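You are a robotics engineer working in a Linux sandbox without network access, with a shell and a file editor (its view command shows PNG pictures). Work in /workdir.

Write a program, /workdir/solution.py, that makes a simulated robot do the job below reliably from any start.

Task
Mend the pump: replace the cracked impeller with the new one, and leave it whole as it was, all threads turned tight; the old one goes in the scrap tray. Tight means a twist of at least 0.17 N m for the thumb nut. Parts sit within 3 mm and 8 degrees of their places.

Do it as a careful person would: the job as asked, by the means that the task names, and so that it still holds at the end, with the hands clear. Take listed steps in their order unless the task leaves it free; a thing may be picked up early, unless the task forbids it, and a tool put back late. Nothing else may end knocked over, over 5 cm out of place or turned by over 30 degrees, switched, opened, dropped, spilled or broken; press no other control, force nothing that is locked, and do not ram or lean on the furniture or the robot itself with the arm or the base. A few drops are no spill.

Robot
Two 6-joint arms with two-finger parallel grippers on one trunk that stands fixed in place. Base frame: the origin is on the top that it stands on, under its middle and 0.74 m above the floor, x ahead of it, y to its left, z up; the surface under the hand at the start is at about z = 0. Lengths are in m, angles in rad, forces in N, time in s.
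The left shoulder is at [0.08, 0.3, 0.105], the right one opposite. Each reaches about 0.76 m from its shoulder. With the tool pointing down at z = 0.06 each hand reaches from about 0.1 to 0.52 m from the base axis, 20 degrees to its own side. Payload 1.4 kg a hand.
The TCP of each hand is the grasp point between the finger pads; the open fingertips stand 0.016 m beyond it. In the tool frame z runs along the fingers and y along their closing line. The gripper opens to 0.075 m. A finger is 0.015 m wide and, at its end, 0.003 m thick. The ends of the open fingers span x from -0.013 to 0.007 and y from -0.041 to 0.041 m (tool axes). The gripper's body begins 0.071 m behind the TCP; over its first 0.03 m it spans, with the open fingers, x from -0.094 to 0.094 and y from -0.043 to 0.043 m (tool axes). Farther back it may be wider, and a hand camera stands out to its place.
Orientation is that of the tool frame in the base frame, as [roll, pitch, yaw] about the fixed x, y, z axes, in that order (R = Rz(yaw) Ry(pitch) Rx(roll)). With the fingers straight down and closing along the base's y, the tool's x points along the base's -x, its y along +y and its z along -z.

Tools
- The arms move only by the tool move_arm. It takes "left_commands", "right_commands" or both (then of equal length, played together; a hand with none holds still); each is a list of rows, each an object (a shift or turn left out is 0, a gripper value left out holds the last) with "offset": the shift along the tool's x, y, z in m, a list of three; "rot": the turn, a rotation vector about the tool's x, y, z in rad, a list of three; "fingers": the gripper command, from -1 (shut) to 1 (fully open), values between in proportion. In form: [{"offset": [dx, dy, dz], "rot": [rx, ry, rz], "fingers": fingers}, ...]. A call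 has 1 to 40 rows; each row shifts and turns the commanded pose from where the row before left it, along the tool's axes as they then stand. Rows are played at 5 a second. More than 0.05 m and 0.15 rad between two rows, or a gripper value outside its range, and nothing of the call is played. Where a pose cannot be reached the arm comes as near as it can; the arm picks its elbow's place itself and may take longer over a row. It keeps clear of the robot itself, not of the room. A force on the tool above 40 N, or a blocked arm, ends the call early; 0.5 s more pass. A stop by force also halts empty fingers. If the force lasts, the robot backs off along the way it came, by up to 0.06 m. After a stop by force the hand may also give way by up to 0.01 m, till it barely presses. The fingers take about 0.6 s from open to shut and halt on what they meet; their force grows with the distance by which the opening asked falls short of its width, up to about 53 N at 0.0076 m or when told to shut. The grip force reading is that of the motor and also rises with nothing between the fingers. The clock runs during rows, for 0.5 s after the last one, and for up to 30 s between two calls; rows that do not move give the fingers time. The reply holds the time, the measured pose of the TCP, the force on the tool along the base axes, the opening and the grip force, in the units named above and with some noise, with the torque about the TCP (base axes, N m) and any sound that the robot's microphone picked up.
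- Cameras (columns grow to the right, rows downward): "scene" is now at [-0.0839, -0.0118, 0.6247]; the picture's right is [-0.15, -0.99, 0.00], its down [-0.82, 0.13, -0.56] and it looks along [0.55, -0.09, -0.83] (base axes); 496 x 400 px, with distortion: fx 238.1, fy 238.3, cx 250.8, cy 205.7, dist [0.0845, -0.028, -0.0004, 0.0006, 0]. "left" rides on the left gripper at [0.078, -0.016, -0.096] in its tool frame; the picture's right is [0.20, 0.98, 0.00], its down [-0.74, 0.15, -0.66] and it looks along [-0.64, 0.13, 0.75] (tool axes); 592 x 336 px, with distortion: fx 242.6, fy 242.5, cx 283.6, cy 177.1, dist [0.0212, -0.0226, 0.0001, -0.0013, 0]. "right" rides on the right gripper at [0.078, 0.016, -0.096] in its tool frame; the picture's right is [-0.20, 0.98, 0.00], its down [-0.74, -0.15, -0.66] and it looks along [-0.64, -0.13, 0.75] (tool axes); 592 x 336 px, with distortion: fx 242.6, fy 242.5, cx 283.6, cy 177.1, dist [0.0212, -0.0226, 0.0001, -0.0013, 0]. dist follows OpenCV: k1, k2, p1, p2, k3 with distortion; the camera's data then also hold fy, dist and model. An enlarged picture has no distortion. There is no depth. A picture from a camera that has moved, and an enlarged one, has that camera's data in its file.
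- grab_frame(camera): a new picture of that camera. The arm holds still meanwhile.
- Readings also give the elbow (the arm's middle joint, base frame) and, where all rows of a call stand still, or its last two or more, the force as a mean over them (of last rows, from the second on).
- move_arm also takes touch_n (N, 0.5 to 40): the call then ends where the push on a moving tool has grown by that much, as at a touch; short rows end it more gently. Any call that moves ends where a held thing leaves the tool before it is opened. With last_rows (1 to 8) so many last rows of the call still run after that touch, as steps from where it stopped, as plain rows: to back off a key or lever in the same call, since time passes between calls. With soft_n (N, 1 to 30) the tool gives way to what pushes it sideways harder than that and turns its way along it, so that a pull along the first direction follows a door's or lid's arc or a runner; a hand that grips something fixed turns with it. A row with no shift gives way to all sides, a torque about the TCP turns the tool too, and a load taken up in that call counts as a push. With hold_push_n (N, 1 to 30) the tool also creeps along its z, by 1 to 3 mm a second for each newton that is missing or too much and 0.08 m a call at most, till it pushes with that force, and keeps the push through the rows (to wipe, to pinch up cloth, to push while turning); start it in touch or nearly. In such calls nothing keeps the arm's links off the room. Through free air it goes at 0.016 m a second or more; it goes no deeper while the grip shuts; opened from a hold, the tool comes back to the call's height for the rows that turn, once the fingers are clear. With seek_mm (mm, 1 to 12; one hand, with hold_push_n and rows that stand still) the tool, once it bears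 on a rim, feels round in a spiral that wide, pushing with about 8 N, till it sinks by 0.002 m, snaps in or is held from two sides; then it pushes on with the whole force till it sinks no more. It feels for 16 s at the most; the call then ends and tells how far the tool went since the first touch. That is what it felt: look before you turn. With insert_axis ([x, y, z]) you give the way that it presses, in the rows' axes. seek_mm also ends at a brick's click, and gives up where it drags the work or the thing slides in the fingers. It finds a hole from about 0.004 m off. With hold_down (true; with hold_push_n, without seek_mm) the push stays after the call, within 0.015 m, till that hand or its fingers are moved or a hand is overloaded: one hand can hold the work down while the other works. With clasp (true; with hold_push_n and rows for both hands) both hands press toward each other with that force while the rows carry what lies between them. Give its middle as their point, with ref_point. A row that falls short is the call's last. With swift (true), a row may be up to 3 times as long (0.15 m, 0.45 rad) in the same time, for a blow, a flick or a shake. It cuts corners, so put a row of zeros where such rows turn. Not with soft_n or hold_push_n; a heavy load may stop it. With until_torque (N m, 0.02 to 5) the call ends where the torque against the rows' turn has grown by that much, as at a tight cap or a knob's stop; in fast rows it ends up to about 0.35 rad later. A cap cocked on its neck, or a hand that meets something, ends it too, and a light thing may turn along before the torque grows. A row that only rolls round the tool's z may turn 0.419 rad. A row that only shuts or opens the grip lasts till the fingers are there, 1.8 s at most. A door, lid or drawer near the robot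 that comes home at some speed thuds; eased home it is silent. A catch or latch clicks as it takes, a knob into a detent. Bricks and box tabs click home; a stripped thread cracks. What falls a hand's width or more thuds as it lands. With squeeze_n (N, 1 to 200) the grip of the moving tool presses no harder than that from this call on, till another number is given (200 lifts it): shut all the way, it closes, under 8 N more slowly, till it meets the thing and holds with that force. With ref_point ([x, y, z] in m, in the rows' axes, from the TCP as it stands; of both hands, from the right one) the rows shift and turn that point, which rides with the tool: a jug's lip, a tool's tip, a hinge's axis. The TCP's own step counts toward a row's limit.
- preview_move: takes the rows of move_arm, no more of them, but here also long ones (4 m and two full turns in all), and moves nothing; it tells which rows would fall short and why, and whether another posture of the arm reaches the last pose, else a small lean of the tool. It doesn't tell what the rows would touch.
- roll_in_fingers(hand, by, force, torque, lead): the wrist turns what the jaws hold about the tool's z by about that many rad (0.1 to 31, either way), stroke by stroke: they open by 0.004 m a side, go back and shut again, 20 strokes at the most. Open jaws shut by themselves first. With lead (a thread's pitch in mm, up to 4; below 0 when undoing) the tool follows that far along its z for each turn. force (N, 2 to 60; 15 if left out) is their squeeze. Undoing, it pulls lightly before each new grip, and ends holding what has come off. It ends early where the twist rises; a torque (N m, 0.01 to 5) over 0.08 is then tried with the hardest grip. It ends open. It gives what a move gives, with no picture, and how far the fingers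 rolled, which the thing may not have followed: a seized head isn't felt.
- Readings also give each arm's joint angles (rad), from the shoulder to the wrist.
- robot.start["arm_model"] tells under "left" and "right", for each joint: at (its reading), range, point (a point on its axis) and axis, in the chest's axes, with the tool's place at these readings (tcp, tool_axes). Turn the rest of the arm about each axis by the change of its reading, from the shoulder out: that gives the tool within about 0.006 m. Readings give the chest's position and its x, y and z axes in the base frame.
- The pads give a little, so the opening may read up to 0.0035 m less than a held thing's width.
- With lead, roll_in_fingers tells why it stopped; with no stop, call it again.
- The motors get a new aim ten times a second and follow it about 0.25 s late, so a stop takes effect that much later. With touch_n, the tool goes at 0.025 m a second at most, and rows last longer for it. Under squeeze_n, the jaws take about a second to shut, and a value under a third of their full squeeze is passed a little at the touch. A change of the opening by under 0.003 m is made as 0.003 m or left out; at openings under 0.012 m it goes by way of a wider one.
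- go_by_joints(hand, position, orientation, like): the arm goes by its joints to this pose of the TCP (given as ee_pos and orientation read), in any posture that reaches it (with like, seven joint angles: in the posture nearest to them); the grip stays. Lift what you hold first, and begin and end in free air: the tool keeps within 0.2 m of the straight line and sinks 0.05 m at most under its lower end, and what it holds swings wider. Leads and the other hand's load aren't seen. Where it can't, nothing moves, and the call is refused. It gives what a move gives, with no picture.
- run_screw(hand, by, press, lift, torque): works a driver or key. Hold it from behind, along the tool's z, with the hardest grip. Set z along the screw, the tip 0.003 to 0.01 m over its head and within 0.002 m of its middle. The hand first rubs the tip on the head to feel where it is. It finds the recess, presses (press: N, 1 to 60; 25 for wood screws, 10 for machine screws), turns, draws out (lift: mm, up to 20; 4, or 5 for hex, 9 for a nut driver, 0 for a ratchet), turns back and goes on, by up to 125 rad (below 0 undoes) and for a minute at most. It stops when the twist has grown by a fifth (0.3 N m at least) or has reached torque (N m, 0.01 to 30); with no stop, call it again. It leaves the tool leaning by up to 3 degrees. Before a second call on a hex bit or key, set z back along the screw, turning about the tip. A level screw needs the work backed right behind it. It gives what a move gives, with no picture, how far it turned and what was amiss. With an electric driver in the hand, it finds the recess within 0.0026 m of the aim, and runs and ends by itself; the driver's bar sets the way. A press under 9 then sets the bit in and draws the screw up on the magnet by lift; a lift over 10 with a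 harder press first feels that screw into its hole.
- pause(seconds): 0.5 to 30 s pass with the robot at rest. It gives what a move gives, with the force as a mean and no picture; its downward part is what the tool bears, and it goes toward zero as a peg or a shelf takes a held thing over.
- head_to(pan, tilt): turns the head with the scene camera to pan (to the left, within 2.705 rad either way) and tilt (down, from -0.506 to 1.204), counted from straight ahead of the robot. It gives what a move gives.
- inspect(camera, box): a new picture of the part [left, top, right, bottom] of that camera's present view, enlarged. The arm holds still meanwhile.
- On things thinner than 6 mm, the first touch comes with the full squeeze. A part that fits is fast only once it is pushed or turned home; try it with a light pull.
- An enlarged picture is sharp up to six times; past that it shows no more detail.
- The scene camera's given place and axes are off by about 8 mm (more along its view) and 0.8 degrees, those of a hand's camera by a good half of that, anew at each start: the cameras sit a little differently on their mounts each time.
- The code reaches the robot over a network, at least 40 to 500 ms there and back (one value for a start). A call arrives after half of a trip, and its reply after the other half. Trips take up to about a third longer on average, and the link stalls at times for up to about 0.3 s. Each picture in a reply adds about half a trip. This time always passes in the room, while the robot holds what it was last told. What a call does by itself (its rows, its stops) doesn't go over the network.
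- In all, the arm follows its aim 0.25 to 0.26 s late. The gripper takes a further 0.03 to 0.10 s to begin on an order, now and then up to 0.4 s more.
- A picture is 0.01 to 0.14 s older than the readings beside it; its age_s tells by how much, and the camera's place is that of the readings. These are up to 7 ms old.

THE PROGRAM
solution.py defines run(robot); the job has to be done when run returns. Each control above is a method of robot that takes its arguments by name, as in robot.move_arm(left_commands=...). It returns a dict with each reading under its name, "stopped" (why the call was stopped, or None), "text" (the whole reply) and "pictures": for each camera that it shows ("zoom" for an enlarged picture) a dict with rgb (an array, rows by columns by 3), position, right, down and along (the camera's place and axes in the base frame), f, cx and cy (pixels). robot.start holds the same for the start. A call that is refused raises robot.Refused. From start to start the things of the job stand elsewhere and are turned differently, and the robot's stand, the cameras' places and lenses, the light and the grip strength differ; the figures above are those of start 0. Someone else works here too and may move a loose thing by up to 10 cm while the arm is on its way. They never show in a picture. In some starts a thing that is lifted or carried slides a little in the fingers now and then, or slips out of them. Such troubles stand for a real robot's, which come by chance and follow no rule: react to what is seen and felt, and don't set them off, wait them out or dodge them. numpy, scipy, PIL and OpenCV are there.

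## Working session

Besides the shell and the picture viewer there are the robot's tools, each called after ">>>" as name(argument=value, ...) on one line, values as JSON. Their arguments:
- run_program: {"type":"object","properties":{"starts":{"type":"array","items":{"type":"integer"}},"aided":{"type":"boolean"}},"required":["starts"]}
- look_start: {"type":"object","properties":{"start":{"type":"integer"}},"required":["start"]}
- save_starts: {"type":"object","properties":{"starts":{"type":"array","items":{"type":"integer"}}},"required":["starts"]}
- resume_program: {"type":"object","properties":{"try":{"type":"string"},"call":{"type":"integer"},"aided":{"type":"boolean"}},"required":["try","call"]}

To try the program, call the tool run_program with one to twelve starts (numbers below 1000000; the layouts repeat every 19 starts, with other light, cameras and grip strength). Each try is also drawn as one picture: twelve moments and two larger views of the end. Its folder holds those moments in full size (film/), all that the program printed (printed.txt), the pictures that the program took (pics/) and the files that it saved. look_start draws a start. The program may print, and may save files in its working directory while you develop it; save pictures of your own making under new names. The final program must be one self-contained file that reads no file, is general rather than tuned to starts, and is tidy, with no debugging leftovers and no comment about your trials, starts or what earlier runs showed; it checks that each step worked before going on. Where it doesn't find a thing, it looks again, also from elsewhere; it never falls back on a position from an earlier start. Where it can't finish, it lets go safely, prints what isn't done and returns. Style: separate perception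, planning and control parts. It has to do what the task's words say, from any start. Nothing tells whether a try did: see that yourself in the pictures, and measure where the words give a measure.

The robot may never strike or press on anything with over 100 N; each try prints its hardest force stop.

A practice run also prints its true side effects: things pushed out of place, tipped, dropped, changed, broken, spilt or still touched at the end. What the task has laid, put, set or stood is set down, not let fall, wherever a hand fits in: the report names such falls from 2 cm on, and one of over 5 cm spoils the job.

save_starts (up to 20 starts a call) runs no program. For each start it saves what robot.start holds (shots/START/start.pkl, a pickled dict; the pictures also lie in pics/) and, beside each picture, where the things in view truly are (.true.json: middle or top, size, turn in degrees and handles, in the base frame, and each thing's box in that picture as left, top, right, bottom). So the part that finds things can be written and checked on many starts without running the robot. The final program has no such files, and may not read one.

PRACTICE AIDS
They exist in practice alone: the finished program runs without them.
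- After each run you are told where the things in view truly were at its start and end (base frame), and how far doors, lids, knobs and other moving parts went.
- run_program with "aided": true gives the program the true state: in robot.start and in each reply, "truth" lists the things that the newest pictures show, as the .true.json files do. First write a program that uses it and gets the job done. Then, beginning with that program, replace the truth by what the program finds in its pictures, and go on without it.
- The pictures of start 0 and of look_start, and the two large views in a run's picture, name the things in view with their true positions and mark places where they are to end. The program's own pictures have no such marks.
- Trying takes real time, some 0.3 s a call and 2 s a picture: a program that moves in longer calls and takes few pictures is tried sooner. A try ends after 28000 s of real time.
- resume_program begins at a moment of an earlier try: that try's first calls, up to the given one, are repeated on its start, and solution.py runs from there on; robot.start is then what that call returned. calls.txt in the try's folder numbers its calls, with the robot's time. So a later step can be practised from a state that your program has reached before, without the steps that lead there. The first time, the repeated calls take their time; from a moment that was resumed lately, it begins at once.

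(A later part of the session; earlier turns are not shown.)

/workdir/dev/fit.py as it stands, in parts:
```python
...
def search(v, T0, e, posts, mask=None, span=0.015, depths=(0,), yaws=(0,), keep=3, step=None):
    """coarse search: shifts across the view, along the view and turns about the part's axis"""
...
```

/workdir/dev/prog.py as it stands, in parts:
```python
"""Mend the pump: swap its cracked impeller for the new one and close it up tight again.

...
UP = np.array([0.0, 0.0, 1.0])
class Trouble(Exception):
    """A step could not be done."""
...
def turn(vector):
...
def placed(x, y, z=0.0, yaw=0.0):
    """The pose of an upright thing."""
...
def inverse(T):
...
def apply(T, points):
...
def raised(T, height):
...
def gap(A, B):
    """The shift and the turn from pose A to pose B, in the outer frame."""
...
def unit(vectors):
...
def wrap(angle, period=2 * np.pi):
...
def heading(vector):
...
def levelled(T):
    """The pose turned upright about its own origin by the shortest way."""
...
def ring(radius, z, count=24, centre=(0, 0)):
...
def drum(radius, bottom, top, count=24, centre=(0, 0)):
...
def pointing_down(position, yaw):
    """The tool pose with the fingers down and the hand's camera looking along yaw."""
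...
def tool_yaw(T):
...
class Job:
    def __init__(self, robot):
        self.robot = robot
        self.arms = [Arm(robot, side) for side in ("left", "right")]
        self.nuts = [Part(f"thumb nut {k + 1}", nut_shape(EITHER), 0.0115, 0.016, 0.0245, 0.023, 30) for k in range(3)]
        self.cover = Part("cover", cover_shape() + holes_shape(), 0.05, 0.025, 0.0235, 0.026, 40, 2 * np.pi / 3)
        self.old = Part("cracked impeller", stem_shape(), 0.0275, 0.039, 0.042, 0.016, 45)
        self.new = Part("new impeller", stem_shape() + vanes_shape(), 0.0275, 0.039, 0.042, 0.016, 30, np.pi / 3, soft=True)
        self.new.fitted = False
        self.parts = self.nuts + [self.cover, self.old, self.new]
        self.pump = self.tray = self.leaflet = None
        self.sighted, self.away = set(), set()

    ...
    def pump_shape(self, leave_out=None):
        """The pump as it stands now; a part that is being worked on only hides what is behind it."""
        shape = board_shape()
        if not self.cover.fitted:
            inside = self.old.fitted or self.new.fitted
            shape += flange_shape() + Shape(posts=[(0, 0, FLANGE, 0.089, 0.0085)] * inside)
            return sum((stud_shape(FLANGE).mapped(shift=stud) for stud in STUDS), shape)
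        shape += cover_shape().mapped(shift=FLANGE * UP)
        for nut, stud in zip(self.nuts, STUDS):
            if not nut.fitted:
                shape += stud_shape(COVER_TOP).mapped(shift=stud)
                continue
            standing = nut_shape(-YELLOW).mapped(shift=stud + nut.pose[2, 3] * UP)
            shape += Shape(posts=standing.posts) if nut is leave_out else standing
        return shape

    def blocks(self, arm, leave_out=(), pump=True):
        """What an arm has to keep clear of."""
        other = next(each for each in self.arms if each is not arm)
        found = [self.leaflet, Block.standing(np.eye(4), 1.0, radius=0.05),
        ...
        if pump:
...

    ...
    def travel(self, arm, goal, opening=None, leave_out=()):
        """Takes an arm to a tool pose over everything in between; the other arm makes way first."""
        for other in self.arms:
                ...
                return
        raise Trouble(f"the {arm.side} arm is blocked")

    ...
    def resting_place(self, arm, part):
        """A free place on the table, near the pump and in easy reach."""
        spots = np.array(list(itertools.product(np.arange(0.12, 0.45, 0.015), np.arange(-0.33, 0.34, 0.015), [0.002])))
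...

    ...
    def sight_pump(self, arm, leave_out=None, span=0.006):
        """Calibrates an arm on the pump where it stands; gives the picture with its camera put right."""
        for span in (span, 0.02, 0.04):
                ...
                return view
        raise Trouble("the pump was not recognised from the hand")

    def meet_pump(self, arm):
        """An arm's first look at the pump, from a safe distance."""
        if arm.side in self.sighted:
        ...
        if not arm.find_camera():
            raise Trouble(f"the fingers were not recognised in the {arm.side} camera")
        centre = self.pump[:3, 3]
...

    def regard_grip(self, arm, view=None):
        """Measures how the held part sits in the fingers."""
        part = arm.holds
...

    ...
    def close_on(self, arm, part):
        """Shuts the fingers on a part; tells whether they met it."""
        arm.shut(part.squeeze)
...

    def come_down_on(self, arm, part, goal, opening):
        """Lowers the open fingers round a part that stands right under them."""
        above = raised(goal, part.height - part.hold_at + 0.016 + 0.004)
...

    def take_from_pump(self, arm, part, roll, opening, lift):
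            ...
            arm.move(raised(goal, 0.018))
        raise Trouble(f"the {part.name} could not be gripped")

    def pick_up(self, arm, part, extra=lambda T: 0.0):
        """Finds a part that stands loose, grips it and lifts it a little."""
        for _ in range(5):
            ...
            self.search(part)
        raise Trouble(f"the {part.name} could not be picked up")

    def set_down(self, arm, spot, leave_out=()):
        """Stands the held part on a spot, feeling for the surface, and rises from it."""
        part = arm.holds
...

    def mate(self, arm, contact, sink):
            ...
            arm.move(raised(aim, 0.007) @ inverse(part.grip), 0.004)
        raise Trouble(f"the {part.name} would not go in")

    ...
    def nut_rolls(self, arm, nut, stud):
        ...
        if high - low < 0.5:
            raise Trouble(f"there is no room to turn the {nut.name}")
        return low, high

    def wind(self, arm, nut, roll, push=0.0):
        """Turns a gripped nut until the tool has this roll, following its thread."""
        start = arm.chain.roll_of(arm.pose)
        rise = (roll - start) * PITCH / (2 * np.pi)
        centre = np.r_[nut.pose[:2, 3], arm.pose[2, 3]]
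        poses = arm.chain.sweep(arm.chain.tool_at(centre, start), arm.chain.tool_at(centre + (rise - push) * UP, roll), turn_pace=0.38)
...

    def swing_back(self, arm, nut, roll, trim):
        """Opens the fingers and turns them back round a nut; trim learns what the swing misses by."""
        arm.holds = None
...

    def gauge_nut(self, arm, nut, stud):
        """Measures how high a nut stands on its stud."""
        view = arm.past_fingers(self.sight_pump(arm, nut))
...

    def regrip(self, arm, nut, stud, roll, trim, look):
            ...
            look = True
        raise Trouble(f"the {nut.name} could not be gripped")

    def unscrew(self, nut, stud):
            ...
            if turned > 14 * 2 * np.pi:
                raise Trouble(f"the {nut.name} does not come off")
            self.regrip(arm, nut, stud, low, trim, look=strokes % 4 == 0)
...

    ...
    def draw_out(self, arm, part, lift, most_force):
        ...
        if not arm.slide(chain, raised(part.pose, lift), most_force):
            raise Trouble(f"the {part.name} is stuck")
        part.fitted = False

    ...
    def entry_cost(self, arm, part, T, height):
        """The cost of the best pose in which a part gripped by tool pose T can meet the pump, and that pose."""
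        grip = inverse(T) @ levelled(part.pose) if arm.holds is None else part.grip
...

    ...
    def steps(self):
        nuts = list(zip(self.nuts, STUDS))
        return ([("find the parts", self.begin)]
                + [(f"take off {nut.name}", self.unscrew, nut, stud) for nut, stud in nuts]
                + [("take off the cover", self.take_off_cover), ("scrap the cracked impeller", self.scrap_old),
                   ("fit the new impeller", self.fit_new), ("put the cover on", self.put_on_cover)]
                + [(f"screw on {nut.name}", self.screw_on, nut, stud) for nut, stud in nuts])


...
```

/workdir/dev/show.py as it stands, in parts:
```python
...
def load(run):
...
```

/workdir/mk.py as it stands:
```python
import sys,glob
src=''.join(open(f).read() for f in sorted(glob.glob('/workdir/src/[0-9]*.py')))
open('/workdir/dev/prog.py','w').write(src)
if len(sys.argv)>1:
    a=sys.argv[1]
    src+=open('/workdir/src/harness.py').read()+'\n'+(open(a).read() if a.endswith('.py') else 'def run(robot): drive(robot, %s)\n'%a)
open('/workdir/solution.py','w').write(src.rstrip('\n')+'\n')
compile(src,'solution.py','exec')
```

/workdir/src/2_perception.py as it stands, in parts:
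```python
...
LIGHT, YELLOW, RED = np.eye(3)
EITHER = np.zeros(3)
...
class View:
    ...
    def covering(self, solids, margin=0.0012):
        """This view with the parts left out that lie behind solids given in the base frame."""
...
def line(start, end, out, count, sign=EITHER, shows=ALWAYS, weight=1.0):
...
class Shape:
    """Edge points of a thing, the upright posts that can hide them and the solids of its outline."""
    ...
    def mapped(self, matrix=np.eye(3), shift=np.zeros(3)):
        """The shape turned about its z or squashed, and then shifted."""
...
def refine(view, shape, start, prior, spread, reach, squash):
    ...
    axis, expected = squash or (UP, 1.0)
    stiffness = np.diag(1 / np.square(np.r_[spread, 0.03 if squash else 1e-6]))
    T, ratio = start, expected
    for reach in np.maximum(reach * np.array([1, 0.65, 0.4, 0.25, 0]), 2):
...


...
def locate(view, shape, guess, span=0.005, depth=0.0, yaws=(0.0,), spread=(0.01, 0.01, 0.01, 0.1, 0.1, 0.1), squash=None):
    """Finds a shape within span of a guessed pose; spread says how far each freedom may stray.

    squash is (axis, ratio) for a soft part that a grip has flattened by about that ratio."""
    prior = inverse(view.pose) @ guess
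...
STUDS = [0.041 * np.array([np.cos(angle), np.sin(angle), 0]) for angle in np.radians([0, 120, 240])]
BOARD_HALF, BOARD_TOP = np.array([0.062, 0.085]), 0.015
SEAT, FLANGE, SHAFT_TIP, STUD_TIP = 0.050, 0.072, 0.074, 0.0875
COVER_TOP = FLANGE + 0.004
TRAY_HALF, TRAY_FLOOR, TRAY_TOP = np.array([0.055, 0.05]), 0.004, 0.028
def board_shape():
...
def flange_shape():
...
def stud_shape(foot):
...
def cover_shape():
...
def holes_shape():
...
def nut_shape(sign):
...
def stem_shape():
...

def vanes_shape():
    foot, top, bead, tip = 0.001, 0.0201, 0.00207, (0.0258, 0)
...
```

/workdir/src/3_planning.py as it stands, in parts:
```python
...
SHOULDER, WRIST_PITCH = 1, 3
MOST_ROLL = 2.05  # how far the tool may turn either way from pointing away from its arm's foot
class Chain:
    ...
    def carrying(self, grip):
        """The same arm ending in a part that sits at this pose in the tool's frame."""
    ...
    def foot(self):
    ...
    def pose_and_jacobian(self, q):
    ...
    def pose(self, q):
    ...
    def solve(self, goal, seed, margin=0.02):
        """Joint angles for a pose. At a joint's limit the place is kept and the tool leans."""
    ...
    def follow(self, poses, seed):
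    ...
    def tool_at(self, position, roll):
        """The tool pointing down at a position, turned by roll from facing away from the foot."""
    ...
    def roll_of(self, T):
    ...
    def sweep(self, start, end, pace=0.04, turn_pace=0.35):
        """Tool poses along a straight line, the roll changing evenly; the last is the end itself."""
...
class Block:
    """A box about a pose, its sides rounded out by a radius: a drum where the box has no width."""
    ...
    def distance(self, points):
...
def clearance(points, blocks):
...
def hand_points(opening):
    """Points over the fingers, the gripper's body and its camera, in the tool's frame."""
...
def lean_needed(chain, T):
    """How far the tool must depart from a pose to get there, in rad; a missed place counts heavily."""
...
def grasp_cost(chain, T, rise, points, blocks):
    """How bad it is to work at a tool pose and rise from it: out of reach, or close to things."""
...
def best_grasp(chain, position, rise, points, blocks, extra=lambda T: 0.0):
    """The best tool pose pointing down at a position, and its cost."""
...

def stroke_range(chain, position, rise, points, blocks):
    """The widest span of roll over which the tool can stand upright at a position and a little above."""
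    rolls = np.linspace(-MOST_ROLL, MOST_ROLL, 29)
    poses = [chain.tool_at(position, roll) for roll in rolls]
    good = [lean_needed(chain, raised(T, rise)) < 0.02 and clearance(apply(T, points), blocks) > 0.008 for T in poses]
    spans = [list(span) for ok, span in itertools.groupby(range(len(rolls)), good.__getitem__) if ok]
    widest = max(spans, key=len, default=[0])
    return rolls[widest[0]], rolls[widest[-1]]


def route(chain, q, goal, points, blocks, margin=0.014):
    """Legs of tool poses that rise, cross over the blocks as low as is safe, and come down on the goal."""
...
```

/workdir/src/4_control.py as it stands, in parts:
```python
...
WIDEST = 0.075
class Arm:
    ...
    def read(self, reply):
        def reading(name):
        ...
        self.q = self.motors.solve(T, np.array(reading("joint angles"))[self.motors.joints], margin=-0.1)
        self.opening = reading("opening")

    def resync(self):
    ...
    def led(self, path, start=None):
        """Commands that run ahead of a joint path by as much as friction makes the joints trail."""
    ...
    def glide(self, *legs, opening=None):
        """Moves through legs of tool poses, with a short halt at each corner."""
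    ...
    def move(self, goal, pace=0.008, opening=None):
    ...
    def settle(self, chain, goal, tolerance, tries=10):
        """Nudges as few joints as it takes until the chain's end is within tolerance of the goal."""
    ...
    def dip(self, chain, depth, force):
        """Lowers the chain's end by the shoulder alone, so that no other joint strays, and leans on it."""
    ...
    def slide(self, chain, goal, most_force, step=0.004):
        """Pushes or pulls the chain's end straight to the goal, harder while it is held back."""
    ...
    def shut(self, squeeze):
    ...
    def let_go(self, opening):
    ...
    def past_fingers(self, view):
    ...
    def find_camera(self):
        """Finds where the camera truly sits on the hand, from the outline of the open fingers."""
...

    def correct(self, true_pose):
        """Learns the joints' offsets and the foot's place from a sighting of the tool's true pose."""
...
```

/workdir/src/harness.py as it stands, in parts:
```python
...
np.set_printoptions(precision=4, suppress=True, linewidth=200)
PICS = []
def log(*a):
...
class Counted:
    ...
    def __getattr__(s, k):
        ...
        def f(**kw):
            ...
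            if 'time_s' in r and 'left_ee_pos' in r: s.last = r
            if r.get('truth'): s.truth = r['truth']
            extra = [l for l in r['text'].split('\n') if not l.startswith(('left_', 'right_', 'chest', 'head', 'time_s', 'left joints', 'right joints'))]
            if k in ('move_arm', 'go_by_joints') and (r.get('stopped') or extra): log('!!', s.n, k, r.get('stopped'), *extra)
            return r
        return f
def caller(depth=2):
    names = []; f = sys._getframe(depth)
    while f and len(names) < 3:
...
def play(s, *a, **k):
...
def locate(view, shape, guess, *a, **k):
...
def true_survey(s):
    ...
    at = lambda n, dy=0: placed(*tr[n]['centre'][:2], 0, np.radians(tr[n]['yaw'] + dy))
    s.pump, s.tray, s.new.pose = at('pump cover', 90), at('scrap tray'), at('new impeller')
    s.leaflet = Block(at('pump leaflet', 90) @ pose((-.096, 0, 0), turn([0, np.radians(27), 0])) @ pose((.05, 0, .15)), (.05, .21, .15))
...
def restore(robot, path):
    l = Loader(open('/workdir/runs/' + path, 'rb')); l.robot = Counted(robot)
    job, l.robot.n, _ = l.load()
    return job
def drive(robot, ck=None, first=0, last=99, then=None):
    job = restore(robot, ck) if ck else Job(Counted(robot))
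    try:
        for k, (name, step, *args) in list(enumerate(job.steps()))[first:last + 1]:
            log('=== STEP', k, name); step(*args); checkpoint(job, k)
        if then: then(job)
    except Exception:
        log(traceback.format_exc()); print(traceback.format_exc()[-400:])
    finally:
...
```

```bash
cd /workdir && python - <<'EOF'
import re
def sub(path, old, new, count=1):
    s=open(path).read(); assert old in s, (path, old); open(path,'w').write(s.replace(old,new,count))
P='src/2_perception.py'
sub(P,"""    stiffness = np.diag(1 / np.square(np.r_[spread, 0.03 if squash else 1e-6]))
""","""    stiffness = np.diag(np.full(7, 0.03 ** -2 if squash else 1e12))
    stiffness[:6, :6] = np.linalg.inv(spread if np.ndim(spread) == 2 else np.diag(np.square(spread)))
""")
sub(P,'''spread says how far each freedom may stray.

    squash is''','''spread says how far each freedom may stray.

    spread is six deviations or their covariance, in the shape's frame. squash is''')
sub(P,"""def vanes_shape():""",'''def seated_shape():
    """What shows of an impeller down in the bore: its stem and the tops of its vanes."""
    lists = [line((0.0135, side * 0.00239, 0.0201), (0.023, side * 0.00157, 0.0201), (0, side, 0), 6, LIGHT) for side in (1, -1)]
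    return sum((Shape(lists).mapped(turn(k * np.pi / 3 * UP)) for k in range(6)), stem_shape())


def vanes_shape():''')
P='src/3_planning.py'
s=open(P).read()
a=s.index('def stroke_range'); b=s.index('def route')
s=s[:a]+'''def stroke_range(chain, position, rise, points, blocks):
    """The widest span of roll to turn through at a position; at its ends the tool can rise upright."""
    rolls = np.linspace(-MOST_ROLL, MOST_ROLL, 29)
    poses = [chain.tool_at(position, roll) for roll in rolls]
    passable = [lean_needed(chain, T) < 0.13 and clearance(apply(T, points), blocks) > 0.008 for T in poses]
    spans = [[rolls[k] for k in span if lean_needed(chain, raised(poses[k], rise)) < 0.02]
             for good, span in itertools.groupby(range(len(rolls)), passable.__getitem__) if good]
    return max([(span[0], span[-1]) for span in spans if span] + [(0, 0)], key=lambda ends: ends[1] - ends[0])


'''+s[b:]
open(P,'w').write(s)
P='src/4_control.py'
sub(P,"""        self.opening = reading("opening")
""","""        self.opening, self.twist = reading("opening"), reading("wrist_torque")[2]
""")
sub(P,'''    def correct(self, true_pose):''','''    def uncertainty(self, T, sloppiness):
        """The covariance, in its own frame, of a fixed thing's pose as the hand sees it."""
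        tool, J = self.chain.pose_and_jacobian(self.q)
        J = np.r_[J[:3] + np.cross(J[3:].T, T[:3, 3] - tool[:3, 3]).T, J[3:]]
        J = np.r_[T[:3, :3].T @ J[:3], T[:3, :3].T @ J[3:]]
        return sloppiness ** 2 * (J @ J.T + np.diag(np.square([0.05] * 3 + [0.3] * 3)))

    def correct(self, true_pose):''')
EOF
cat > src/5_job.py <<'EOF'

# ======================================================================================
# The job
# ======================================================================================

LEAD = 0.001 / (2 * np.pi)  # of the studs' thread, per radian
THREAD_START = 0.082        # height of a nut's foot where its thread takes
TIGHT, TWIST = 0.17, 0.29   # N m: the twist that is asked for, and the twist aimed at
NUT_OPENING = 0.034
FIRM, SLIPPING = 200, 30    # squeezes: the hardest, and one that slips before a nut is strained


class Part:
    """A loose part: its size as tiers of (radius, top), how to hold it and where it is."""

    def __init__(self, name, shape, tiers, hold_at, width, squeeze=FIRM, period=None, soft=False):
        self.name, self.shape, self.tiers = name, shape, tiers
        self.radius, self.height = tiers[0][0], tiers[-1][1]
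        self.hold_at, self.width, self.squeeze, self.period, self.soft = hold_at, width, squeeze, period, soft
        self.least_width, self.open_width = width * (0.3 if soft else 0.75), width + 0.02
        self.pose = self.grip = None
        self.fitted = True

    def solids(self, margin=0.0):
        return [drum(radius + margin, -margin / 2, top + margin / 2) for radius, top in self.tiers]

    def bounds(self, margin=0.0):
        return np.vstack(self.solids(margin))

    def grasp_point(self):
        return apply(self.pose, self.hold_at * UP)


class Job:
    def __init__(self, robot):
        self.robot = robot
        self.arms = [Arm(robot, side) for side in ("left", "right")]
        impeller = [(0.0278, 0.0205), (0.0082, 0.039)]
        self.nuts = [Part(f"thumb nut {k + 1}", nut_shape(EITHER), [(0.0115, 0.016)], 0.0245, 0.023) for k in range(3)]
        self.cover = Part("cover", cover_shape() + holes_shape(), [(0.05, 0.004), (0.015, 0.025)], 0.0235, 0.026, period=2 * np.pi / 3)
        self.old = Part("cracked impeller", stem_shape(), impeller, 0.042, 0.016)
        self.new = Part("new impeller", stem_shape() + vanes_shape(), impeller, 0.042, 0.016, 30, np.pi / 3, soft=True)
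        self.new.fitted = False
        self.parts = self.nuts + [self.cover, self.old, self.new]
        self.pump = self.tray = self.leaflet = None
        self.sighted, self.away, self.drag = set(), set(), []

    # ---- what is where

    def on_pump(self, offset=(0, 0, 0), z=0.0, yaw=0.0):
        return self.pump @ placed(*offset[:2], z, yaw)

    def pump_shape(self, leave_out=None):
        """The pump as it stands now; a part that is being worked on only hides what is behind it."""
        shape = board_shape()
        if not self.cover.fitted:
            inside = self.old.fitted or self.new.fitted
            shape += flange_shape() + Shape(posts=[(0, 0, FLANGE, 0.089, 0.0085)] * inside)
            return sum((stud_shape(FLANGE).mapped(shift=stud) for stud in STUDS), shape)
        shape += cover_shape().mapped(shift=FLANGE * UP)
        for nut, stud in zip(self.nuts, STUDS):
            if not nut.fitted:
                shape += stud_shape(COVER_TOP).mapped(shift=stud)
                continue
            standing = nut_shape(-YELLOW).mapped(shift=stud + nut.pose[2, 3] * UP)
            shape += Shape(posts=standing.posts) if nut is leave_out else standing
        return shape

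    def blocks(self, arm, leave_out=(), pump=True):
        """What an arm has to keep clear of."""
        other = next(each for each in self.arms if each is not arm)
        found = [self.leaflet, Block.standing(np.eye(4), 1.0, radius=0.05),
                 Block(other.pose @ pose((0, 0, -0.13)), (0.1, 0.055, 0.15))]
        found += [Block.standing(placed(*each.chain.foot[:2]), 0.15, radius=0.07) for each in self.arms]
        if "tray" not in leave_out:
            found.append(Block.standing(self.tray, TRAY_TOP, TRAY_HALF))
        if pump:
            found += [Block.standing(self.pump, BOARD_TOP + 0.002, BOARD_HALF), Block.standing(self.pump, 0.062, (0.014, 0.087)),
                      Block.standing(self.pump, 0.089, radius=0.05)]
        for part in self.parts:
            if part not in leave_out and part is not arm.holds and part.pose is not None and (pump or not part.fitted):
                found += [Block.standing(levelled(part.pose), top, radius=radius) for radius, top in part.tiers]
        return found

    def load_points(self, arm):
        points = hand_points(arm.opening)
        return np.vstack([points, apply(arm.holds.grip, arm.holds.bounds())]) if arm.holds else points

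    # ---- moving about

    def travel(self, arm, goal, opening=None, leave_out=()):
        """Takes an arm to a tool pose over everything in between; the other arm makes way first."""
        for other in self.arms:
            if other is not arm and other.side in self.away:
                self.go_home(other)
        self.away.add(arm.side)
        points = self.load_points(arm) if opening is None else np.vstack([hand_points(arm.opening), hand_points(opening)])
        for _ in range(3):
            if arm.glide(*route(arm.chain, arm.q, goal, points, self.blocks(arm, leave_out)), opening=opening):
                return
        raise Trouble(f"the {arm.side} arm is blocked")

    def go_home(self, arm):
        self.away.discard(arm.side)
        arm.glide(*route(arm.chain, arm.q, arm.home, self.load_points(arm), self.blocks(arm)))

    def resting_place(self, arm, part):
        """A free place on the table, near the pump and in easy reach."""
        spots = np.array(list(itertools.product(np.arange(0.15, 0.45, 0.015), np.arange(-0.33, 0.34, 0.015), [0.002])))
        blocks = self.blocks(arm, [part])
        room = np.min([block.distance(spots) for block in blocks], axis=0) - part.radius
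        reach = np.linalg.norm((spots - arm.chain.foot)[:, :2], axis=1)
        offset = spots - self.pump[:3, 3]
        costs = (np.linalg.norm(offset, axis=1) + 0.3 * offset[:, 0].clip(0) + 2 * (0.045 - room).clip(0) + 20 * (0.02 - room).clip(0)
                 + 3 * (0.2 - reach).clip(0) + 3 * (reach - 0.38).clip(0))
        choices = []
        for k in np.argsort(costs)[:12]:
            spot = spots[k] * (1, 1, 0)
            _, cost = best_grasp(arm.chain, spot + part.hold_at * UP, 0.04, hand_points(part.open_width), blocks)
            choices.append((costs[k] + 0.05 * cost, tuple(spot)))
        return np.array(min(choices)[1])

    # ---- looking from the hand

    def sight_pump(self, arm, leave_out=None, span=0.006):
        """Calibrates an arm on the pump where it stands; gives the picture with its camera put right."""
        for span in (span, 0.02, 0.04):
            margin = 0.006 + span
            rings = [ring(0.055 + margin, 0.06), ring(0.04 + margin, 0.1)] + [ring(0.1, BOARD_TOP)] * (arm.holds is self.cover)
            view = arm.look(apply(self.pump, np.vstack(rings)))
            clear = arm.past_fingers(view)
            if arm.holds:
                clear = clear.covering([apply(arm.pose @ arm.holds.grip, solid) for solid in arm.holds.solids(0.001)])
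            fit = locate(clear, self.pump_shape(leave_out), self.pump, span, 0.6 * span * (span > 0.01),
                         spread=arm.uncertainty(self.pump, span))
            if fit.support > 0.5 and fit.count > 40:
                arm.correct(self.pump @ inverse(fit.pose) @ arm.pose)
                view.pose = arm.pose @ arm.mount
                return view
        raise Trouble("the pump was not recognised from the hand")

    def meet_pump(self, arm):
        """An arm's first look at the pump, from a safe distance."""
        if arm.side in self.sighted:
            return
        if not arm.find_camera():
            raise Trouble(f"the fingers were not recognised in the {arm.side} camera")
        centre = self.pump[:3, 3]
        spot = centre + 0.04 * unit((arm.chain.foot - centre) * (1, 1, 0)) + 0.145 * UP
        self.travel(arm, best_grasp(arm.chain, spot, 0, hand_points(WIDEST), self.blocks(arm))[0])
        self.sight_pump(arm, span=0.035)
        self.sight_pump(arm)
        self.sighted.add(arm.side)

    def regard_grip(self, arm, view=None):
        """Measures how the held part sits in the fingers."""
        part = arm.holds
        view = view or arm.look(apply(arm.pose @ part.grip, part.bounds(0.012)))
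        squash = (part.grip[1, :3], (arm.opening + 0.0011) / part.width) if part.soft else None
        spread = (0.003, 0.003, 0.003, 0.03, 0.03, 0.1 if part.period else 1e-3)
        fit = locate(arm.past_fingers(view), part.shape, arm.pose @ part.grip, 0.003, spread=spread, squash=squash)
        if fit.support > 0.4:
            part.grip = inverse(arm.pose) @ fit.pose
        return fit.support > 0.4

    # ---- picking and placing

    def close_on(self, arm, part, squeeze=None):
        """Shuts the fingers on a part; tells whether they met it."""
        arm.shut(squeeze or part.squeeze)
        if not part.least_width < arm.opening < part.width + 0.003:
            return False
        if part.period is None:
            part.pose = placed(*part.pose[:3, 3], tool_yaw(arm.pose))
        arm.holds, part.grip = part, inverse(arm.pose) @ part.pose
        part.grip[1, 3] = 0
        return True

    def come_down_on(self, arm, part, goal, opening):
        """Lowers the open fingers round a part that stands right under them."""
        above = raised(goal, part.height - part.hold_at + 0.016 + 0.004)
        if np.linalg.norm(gap(arm.pose, above)[:3]) > 0.004:
            arm.move(above, opening=opening)
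        arm.settle(arm.chain, above, (0.0018, 0.0018, 0.005, 0.02, 0.02, 0.05), tries=4)
        arm.move(goal, 0.006)
        arm.settle(arm.chain, goal, (0.0025, 0.0025, 0.002, 0.02, 0.02, 0.05), tries=3)
        return abs(arm.pose[2, 3] - goal[2, 3]) < 0.004

    def take_from_pump(self, arm, part, roll, opening):
        """Grips a part that sits in the pump."""
        goal = arm.chain.tool_at(part.grasp_point(), roll)
        self.travel(arm, raised(goal, part.height - part.hold_at + 0.026), opening)
        for _ in range(3):
            self.sight_pump(arm)
            if self.come_down_on(arm, part, goal, opening) and self.close_on(arm, part):
                return
            arm.let_go(opening)
            arm.move(raised(goal, 0.018))
        raise Trouble(f"the {part.name} could not be gripped")

    def pick_up(self, arm, part, extra=lambda T: 0.0):
        """Finds a part that stands loose, grips it and lifts it a little."""
        for _ in range(5):
            points, blocks = hand_points(part.open_width), self.blocks(arm, [part])
            goal, _ = best_grasp(arm.chain, part.grasp_point(), 0.04, points, blocks, extra)
            self.travel(arm, raised(goal, 0.04), part.open_width)
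            for span in (0.02, 0.005):
                view = arm.past_fingers(arm.look(apply(part.pose, part.bounds(span + 0.008))))
                yaws = np.arange(-0.5, 0.5, 0.125 / part.period) * part.period if part.period and span > 0.01 else (0,)
                fit = locate(view, part.shape, part.pose, span, 0.004, yaws, (0.02, 0.02, 0.003, 0.01, 0.01, 0.3 if part.period else 1e-3))
                if fit.support < 0.45:
                    break
                part.pose = fit.pose
                goal = pointing_down(part.grasp_point(), tool_yaw(goal))
                if span > 0.01:
                    goal, _ = best_grasp(arm.chain, part.grasp_point(), 0.04, points, blocks, extra)
                    self.travel(arm, raised(goal, part.height - part.hold_at + 0.024), leave_out=[part])
            else:
                if self.come_down_on(arm, part, goal, part.open_width) and self.close_on(arm, part):
                    arm.move(raised(arm.pose, 0.015))
                    return
                arm.let_go(part.open_width)
                arm.move(raised(goal, 0.04))
                continue
            self.search(part)
        raise Trouble(f"the {part.name} could not be picked up")

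    def set_down(self, arm, spot, leave_out=()):
        """Stands the held part on a spot, feeling for the surface, and rises from it."""
        part = arm.holds
        blocks = self.blocks(arm, leave_out)
        tool, _ = best_grasp(arm.chain, spot + part.hold_at * UP, 0.04, hand_points(part.open_width), blocks)
        goal = pose(spot, levelled(tool @ part.grip)[:3, :3])
        self.travel(arm, raised(goal, 0.02) @ inverse(part.grip), leave_out=leave_out)
        self.regard_grip(arm)
        chain = arm.chain.carrying(part.grip)
        arm.move(raised(goal, 0.004) @ inverse(part.grip), 0.006)
        arm.slide(chain, raised(goal, -0.012), most_force=4)
        part.pose = levelled(arm.pose @ part.grip)
        arm.let_go(part.open_width)
        arm.move(raised(arm.pose, part.height - part.hold_at + 0.028), 0.012)

    def hover(self, arm, aim):
        """Holds the part where a dip of the shoulder will bring it to the aim, as the camera confirms."""
        part = arm.holds
        tolerance = np.array([0.0007, 0.0007, 0.002, 0.02, 0.02, 0.009 if part is self.cover else 0.04])
        for looks in range(5):
            self.regard_grip(arm, self.sight_pump(arm))
            chain = arm.chain.carrying(part.grip)
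            q = chain.solve(aim, arm.q)
            q[SHOULDER] += 0.0045 / chain.pose_and_jacobian(q)[1][2, SHOULDER]
            miss = gap(chain.pose(arm.q), chain.pose(q))
            if looks == 4 or max(np.hypot(*miss[:2]) / tolerance[0], *np.abs(miss / tolerance)) < 1.3:
                return chain
            if np.linalg.norm(miss[:3]) > 0.005:
                arm.move(chain.pose(q) @ inverse(part.grip), 0.005)
            arm.settle(chain, chain.pose(q), tolerance, tries=6)

    def mate(self, arm, contact, force):
        """Brings the held part over the pose where it meets the pump and lets it sink in a little."""
        part = arm.holds
        tool = raised(contact, 0.012) @ inverse(part.grip)
        self.travel(arm, tool @ pose((-0.03 * (part is self.cover), 0, 0)))
        for aside in [(0, 0), (0, 0)] + [0.0013 * spot[:2] for spot in ring(1, 0, 6)]:
            aim = pose((*aside, 0)) @ contact
            chain = self.hover(arm, aim)
            arm.dip(chain, chain.pose(arm.q)[2, 3] - contact[2, 3] + 0.005, force=1.0)
            axis = placed(*aim[:2, 3], 0, heading(chain.pose(arm.q)[:3, 0]))
            if chain.pose(arm.q)[2, 3] > contact[2, 3] - 0.003:
                arm.slide(chain, raised(axis, contact[2, 3] - 0.007), force)
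            if chain.pose(arm.q)[2, 3] < contact[2, 3] - 0.003:
                return chain, pose((*-np.array(aside), 0)) @ axis
            arm.slide(chain, raised(aim, 0.005), force)
        raise Trouble(f"the {part.name} would not go in")

    # ---- the thumb nuts

    def nut_rolls(self, arm, nut, stud):
        position = self.on_pump(stud, COVER_TOP + 0.003 + nut.hold_at)[:3, 3]
        low, high = stroke_range(arm.chain, position, 0.012, hand_points(NUT_OPENING), self.blocks(arm, pump=False))
        if high - low < 0.5:
            raise Trouble(f"there is no room to turn the {nut.name}")
        return low, high

    def wind(self, arm, nut, roll, push=0.0, rest=0):
        """Turns a gripped nut until the tool has this roll, following its thread."""
        start = arm.chain.roll_of(arm.pose)
        centre = np.r_[nut.pose[:2, 3], nut.pose[2, 3] - (inverse(nut.grip)[2, 3] * -1)]
        poses = arm.chain.sweep(arm.chain.tool_at(centre, start),
                                arm.chain.tool_at(centre + ((roll - start) * LEAD - push) * UP, roll), turn_pace=0.38)
        arm.play(arm.led(arm.chain.follow(poses, arm.q)), rest=rest)
        angle = wrap(arm.chain.roll_of(arm.pose) - roll) + roll - start
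        nut.pose = raised(nut.pose, angle * LEAD)
        return angle

    def swing_back(self, arm, nut, roll, trim):
        """Opens the fingers and turns them back round a nut; trim learns what the swing misses by."""
        arm.holds = None
        goal = arm.chain.tool_at(nut.grasp_point(), roll)
        start = arm.chain.tool_at(nut.grasp_point(), arm.chain.roll_of(arm.pose))
        poses = arm.chain.sweep(start, pose(trim) @ goal, turn_pace=0.38)
        arm.play([arm.q, NUT_OPENING] + arm.led(arm.chain.follow(poses, arm.q)), rest=0)
        trim[:] = np.clip(trim + 0.5 * gap(arm.pose, goal)[:3], -0.003, 0.003)

    def gauge_nut(self, arm, nut, stud):
        """Measures how high a nut stands on its stud."""
        view = arm.past_fingers(self.sight_pump(arm, nut))
        fit = locate(view, nut_shape(-YELLOW), self.on_pump(stud, nut.pose[2, 3]), 0.003, spread=(0.0002, 0.0002, 0.004, 0.003, 0.003, 1e-3))
        if fit.support > 0.35:
            nut.pose = self.on_pump(stud, fit.pose[2, 3])

    def regrip(self, arm, nut, stud, roll, trim, look, squeeze=FIRM):
        self.swing_back(arm, nut, roll, trim)
        for _ in range(3):
            if look:
                self.gauge_nut(arm, nut, stud)
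            arm.settle(arm.chain, arm.chain.tool_at(nut.grasp_point(), roll), (0.0025, 0.0025, 0.0025, 0.025, 0.025, 0.1), tries=3)
            if self.close_on(arm, nut, squeeze):
                return
            arm.let_go(NUT_OPENING)
            look = True
        raise Trouble(f"the {nut.name} could not be gripped")

    def leave_nut(self, arm):
        arm.let_go(NUT_OPENING)
        arm.move(raised(arm.pose, 0.02), 0.012)

    def unscrew(self, nut, stud):
        arm = self.worker
        low, high = self.nut_rolls(arm, nut, stud)
        self.take_from_pump(arm, nut, low, NUT_OPENING)
        trim, turned = np.zeros(3), 0.0
        for strokes in itertools.count():
            turned += self.wind(arm, nut, high)
            if nut.pose[2, 3] > THREAD_START - 0.0003:
                height = arm.pose[2, 3]
                upright = arm.chain.tool_at(np.r_[arm.pose[:2, 3], height], high)
                arm.move(raised(upright, 0.007))
                if arm.pose[2, 3] > height + 0.0015:
                    arm.slide(arm.chain, raised(upright, 0.011), most_force=7)
                    if arm.pose[2, 3] > height + 0.007:
                        break
                    arm.move(upright)
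            if turned > 14 * 2 * np.pi:
                raise Trouble(f"the {nut.name} does not come off")
            self.regrip(arm, nut, stud, low, trim, look=strokes % 4 == 0)
        nut.fitted = False
        self.set_down(arm, self.resting_place(arm, nut))

    def screw_on(self, nut, stud):
        arm = self.worker
        low, high = self.nut_rolls(arm, nut, stud)
        self.pick_up(arm, nut)
        contact = self.on_pump(stud, STUD_TIP)
        contact = placed(*contact[:3, 3], tool_yaw(arm.chain.tool_at(contact[:3, 3], high)))
        chain, axis = self.mate(arm, contact, 2)
        arm.slide(chain, raised(axis, THREAD_START - 0.003), most_force=2)
        nut.fitted, nut.pose = True, self.on_pump(stud, chain.pose(arm.q)[2, 3])
        trim = np.zeros(3)
        for strokes in range(60):
            left = (nut.pose[2, 3] - COVER_TOP) / LEAD
            self.wind(arm, nut, max(low, high - left), push=0.002 * (nut.pose[2, 3] > THREAD_START - 0.001))
            if left < high - low:
                return self.leave_nut(arm)
            self.drag.append(arm.twist)
            look = strokes % 3 == 0 or nut.pose[2, 3] > THREAD_START - 0.001 or left < 2 * (high - low)
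            self.regrip(arm, nut, stud, high, trim, look, SLIPPING)
        raise Trouble(f"the {nut.name} does not run down its stud")

    def tighten(self, nut, stud):
        """Turns a nut on in small steps until the twist, less the arm's own drag, is well above tight."""
        arm = self.worker
        low, high = self.nut_rolls(arm, nut, stud)
        drag = np.clip(np.median(self.drag), 0.04, 0.12)
        self.take_from_pump(arm, nut, high, NUT_OPENING)
        twists = [0.0]
        for _ in range(6):
            centre, roll = np.r_[nut.pose[:2, 3], arm.pose[2, 3]], high
            while roll > low:
                roll -= 0.06 if max(twists[-3:]) > 0.08 else 0.18
                arm.play(arm.led([arm.chain.solve(arm.chain.tool_at(centre, roll), arm.q)]), rest=2)
                twists.append(arm.twist - drag)
                slipping = sum(twist > 1.2 * TIGHT for twist in twists) >= 10
                if min(twists[-1], twists[-2] + 0.07) >= TWIST or slipping:
                    nut.pose = self.on_pump(stud, COVER_TOP)
                    return self.leave_nut(arm)
            self.regrip(arm, nut, stud, high, np.zeros(3), look=True)
        raise Trouble(f"the {nut.name} does not get tight")

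    # ---- the cover and the impellers

    def free_roll(self, arm, part, lift):
        tool, _ = best_grasp(arm.chain, part.grasp_point() + lift * UP, 0.012, hand_points(part.open_width), self.blocks(arm, pump=False))
        return arm.chain.roll_of(tool)

    def draw_out(self, arm, part, lift, most_force):
        self.meet_pump(arm)
        self.take_from_pump(arm, part, self.free_roll(arm, part, lift), part.open_width)
        chain = arm.chain.carrying(part.grip)
        arm.slide(chain, raised(part.pose, lift + 0.003), most_force)
        if chain.pose(arm.q)[2, 3] < part.pose[2, 3] + lift - 0.002:
            raise Trouble(f"the {part.name} is stuck")
        part.fitted = False

    def take_off_cover(self):
        self.draw_out(self.worker, self.cover, 0.019, 20)
        self.set_down(self.worker, self.resting_place(self.worker, self.cover))

    def scrap_old(self):
        arm = self.arm_for(self.old.grasp_point() + 0.03 * UP, self.tray[:3, 3] + 0.06 * UP)
        self.draw_out(arm, self.old, 0.026, 33)
        self.set_down(arm, self.tray[:3, 3] + TRAY_FLOOR * UP, ["tray"])

    def entry_cost(self, arm, part, T, height):
        """The cost of the best pose in which a part gripped by tool pose T can meet the pump, and that pose."""
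        grip = inverse(T) @ levelled(part.pose) if arm.holds is None else part.grip
        points, blocks, choices = hand_points(part.open_width), self.blocks(arm, pump=False), []
        for yaw in np.arange(0, 2 * np.pi - 0.01, part.period):
            contact = self.on_pump(z=height, yaw=yaw + self.vane_angle * (part is self.new))
            tool = contact @ inverse(grip)
            if abs(arm.chain.roll_of(tool)) < MOST_ROLL - 0.1:
                turned = part is self.cover and yaw > 0
                choices.append((grasp_cost(arm.chain, raised(tool, 0.005), 0.01, points, blocks) + 3 * turned, contact))
        return min(choices + [(1e3, None)], key=lambda choice: choice[0])

    def put_in(self, arm, part, height, seat, entry_force, home_force):
        self.meet_pump(arm)
        self.pick_up(arm, part, lambda T: self.entry_cost(arm, part, T, height)[0])
        chain, axis = self.mate(arm, self.entry_cost(arm, part, arm.pose, height)[1], entry_force)
        arm.slide(chain, raised(axis, seat - 0.012), home_force)
        part.fitted, part.pose = True, raised(axis, chain.pose(arm.q)[2, 3])
        arm.let_go(part.open_width)
        arm.move(raised(arm.pose, 0.022), 0.012)

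    def fit_new(self):
        arm = self.arm_for(self.new.grasp_point() + 0.02 * UP, self.on_pump(z=0.12)[:3, 3])
        self.put_in(arm, self.new, FLANGE, SEAT, 13, 28)
        view = arm.past_fingers(self.sight_pump(arm))
        fit = locate(view, seated_shape(), self.new.pose, 0.003, spread=(0.0003, 0.0003, 0.005, 0.03, 0.03, 0.1))

    def put_on_cover(self):
        self.put_in(self.worker, self.cover, STUD_TIP, FLANGE, 2, 8)

    def arm_for(self, *positions):
        def cost(arm):
            blocks = [self.leaflet]
            return sum(best_grasp(arm.chain, position, 0.01, hand_points(0.04), blocks)[1]
                       + np.linalg.norm(position - arm.chain.foot) for position in positions)
        return min(self.arms, key=cost)

    def begin(self):
        self.survey()
        self.worker = min(self.arms, key=lambda arm: np.linalg.norm(arm.chain.foot - self.pump[:3, 3]))
        self.cover.pose, self.old.pose = self.on_pump(z=FLANGE), self.on_pump(z=SEAT)
        for nut, stud in zip(self.nuts, STUDS):
            nut.pose = self.on_pump(stud, COVER_TOP)
        self.vane_angle = np.pi / 6
        self.meet_pump(self.worker)

    def steps(self):
        nuts = list(zip(self.nuts, STUDS))
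        return ([("find the parts", self.begin)]
                + [(f"take off {nut.name}", self.unscrew, nut, stud) for nut, stud in nuts]
                + [("take off the cover", self.take_off_cover), ("scrap the cracked impeller", self.scrap_old),
                   ("fit the new impeller", self.fit_new), ("put the cover on", self.put_on_cover)]
                + [(f"screw on {nut.name}", self.screw_on, nut, stud) for nut, stud in nuts]
                + [(f"tighten {nut.name}", self.tighten, nut, stud) for nut, stud in nuts[::-1]]
                + [("clear the hands", lambda: self.go_home(self.worker))])
EOF
python - <<'EOF'
s=open('/workdir/src/5_job.py').read()
s=s.replace("centre = np.r_[nut.pose[:2, 3], nut.pose[2, 3] - (inverse(nut.grip)[2, 3] * -1)]","centre = np.r_[nut.pose[:2, 3], arm.pose[2, 3]]")
open('/workdir/src/5_job.py','w').write(s)
s=open('/workdir/src/harness.py').read()
s=s.replace("""            if r.get('truth'): s.truth = r['truth']
""","""            if r.get('truth'):
                s.truth = r['truth']
                for t in s.truth:
                    if 'centre' not in t or t['name'] == 'scrap': continue
                    key = (t['name'], tuple(t['centre']), t['yaw'], t.get('tilt'))
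                    if key not in SEEN: SEEN.add(key); log('      T', *key)
""").replace("PICS = []","PICS = []; SEEN = set()")
s=s.replace("""    job, l.robot.n, _ = l.load()
""","""    job, l.robot.n, _ = l.load()
    l.robot.start = dict(robot.start, arm_model=_, pictures={a.side: None for a in job.arms})
    global Arm
    real, Arm = Arm, lambda *a: None
    try: fresh = Job(l.robot)
    finally: Arm = real
    for k, v in fresh.__dict__.items(): job.__dict__.setdefault(k, v)
    for old, new in zip(job.parts, fresh.parts):
        old.__dict__.update({k: v for k, v in new.__dict__.items() if k not in ('pose', 'grip', 'fitted') or k not in old.__dict__})
""")
open('/workdir/src/harness.py','w').write(s)
EOF
python mk.py "ck='016_start0/ck_5.pkl', first=6"
```

```text
(no output)
```

>>> resume_program(try="016_start0", call=274, aided=true)

```text
start 0: the program ran to its end; ended at 744 s after 260 calls; force stops 0; side effects: ip new is still touched; picture: runs/020_start0/film.png
truly, at the start (base frame, m): new impeller middle [0.19, 0.096, 0.019], turned 63.0 degrees; pump cover middle [0.33, -0.048, 0.085], turned -90.0 degrees; thumb nut middle [0.371, -0.048, 0.084], turned -90.0 degrees; thumb nut middle [0.309, -0.012, 0.084], turned -90.0 degrees; thumb nut middle [0.31, -0.084, 0.084], turned -90.0 degrees; scrap top [0.282, -0.261, 0.004], turned -67.0 degrees; scrap tray middle [0.282, -0.261, 0.014], turned -67.0 degrees; pump leaflet middle [0.601, -0.173, 0.133], turned -90.0 degrees
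truly, at the end (base frame, m): new impeller middle [0.333, -0.051, 0.1], turned 151.0 degrees; pump cover middle [0.405, -0.207, 0.013], turned -62.0 degrees; thumb nut middle [0.207, -0.049, 0.008], turned 158.0 degrees; thumb nut middle [0.209, -0.121, 0.008], turned 19.0 degrees; thumb nut middle [0.206, 0.014, 0.008], turned 9.0 degrees; cracked impeller middle [0.284, -0.258, 0.023], turned -46.0 degrees; scrap top [0.282, -0.261, 0.004], turned -67.0 degrees; scrap tray middle [0.282, -0.261, 0.014], turned -67.0 degrees; pump leaflet middle [0.601, -0.173, 0.133], turned -90.0 degrees
^^^^^^^^^^^^^^^^^^
  File "solution.py", line 1257, in put_in
    chain, axis = self.mate(arm, self.entry_cost(arm, part, arm.pose, height)[1], entry_force)
                  ~~~~~~~~~^^^^^^^^^^^^^^^^^^^^^^^^^^^^^^^^^^^^^^^^^^^^^^^^^^^^^^^^^^^^^^^^^^^
  File "solution.py", line 1102, in mate
    raise Trouble(f"the {part.name} would not go in")
<run_path>.Trouble: the new impeller would not go in
```

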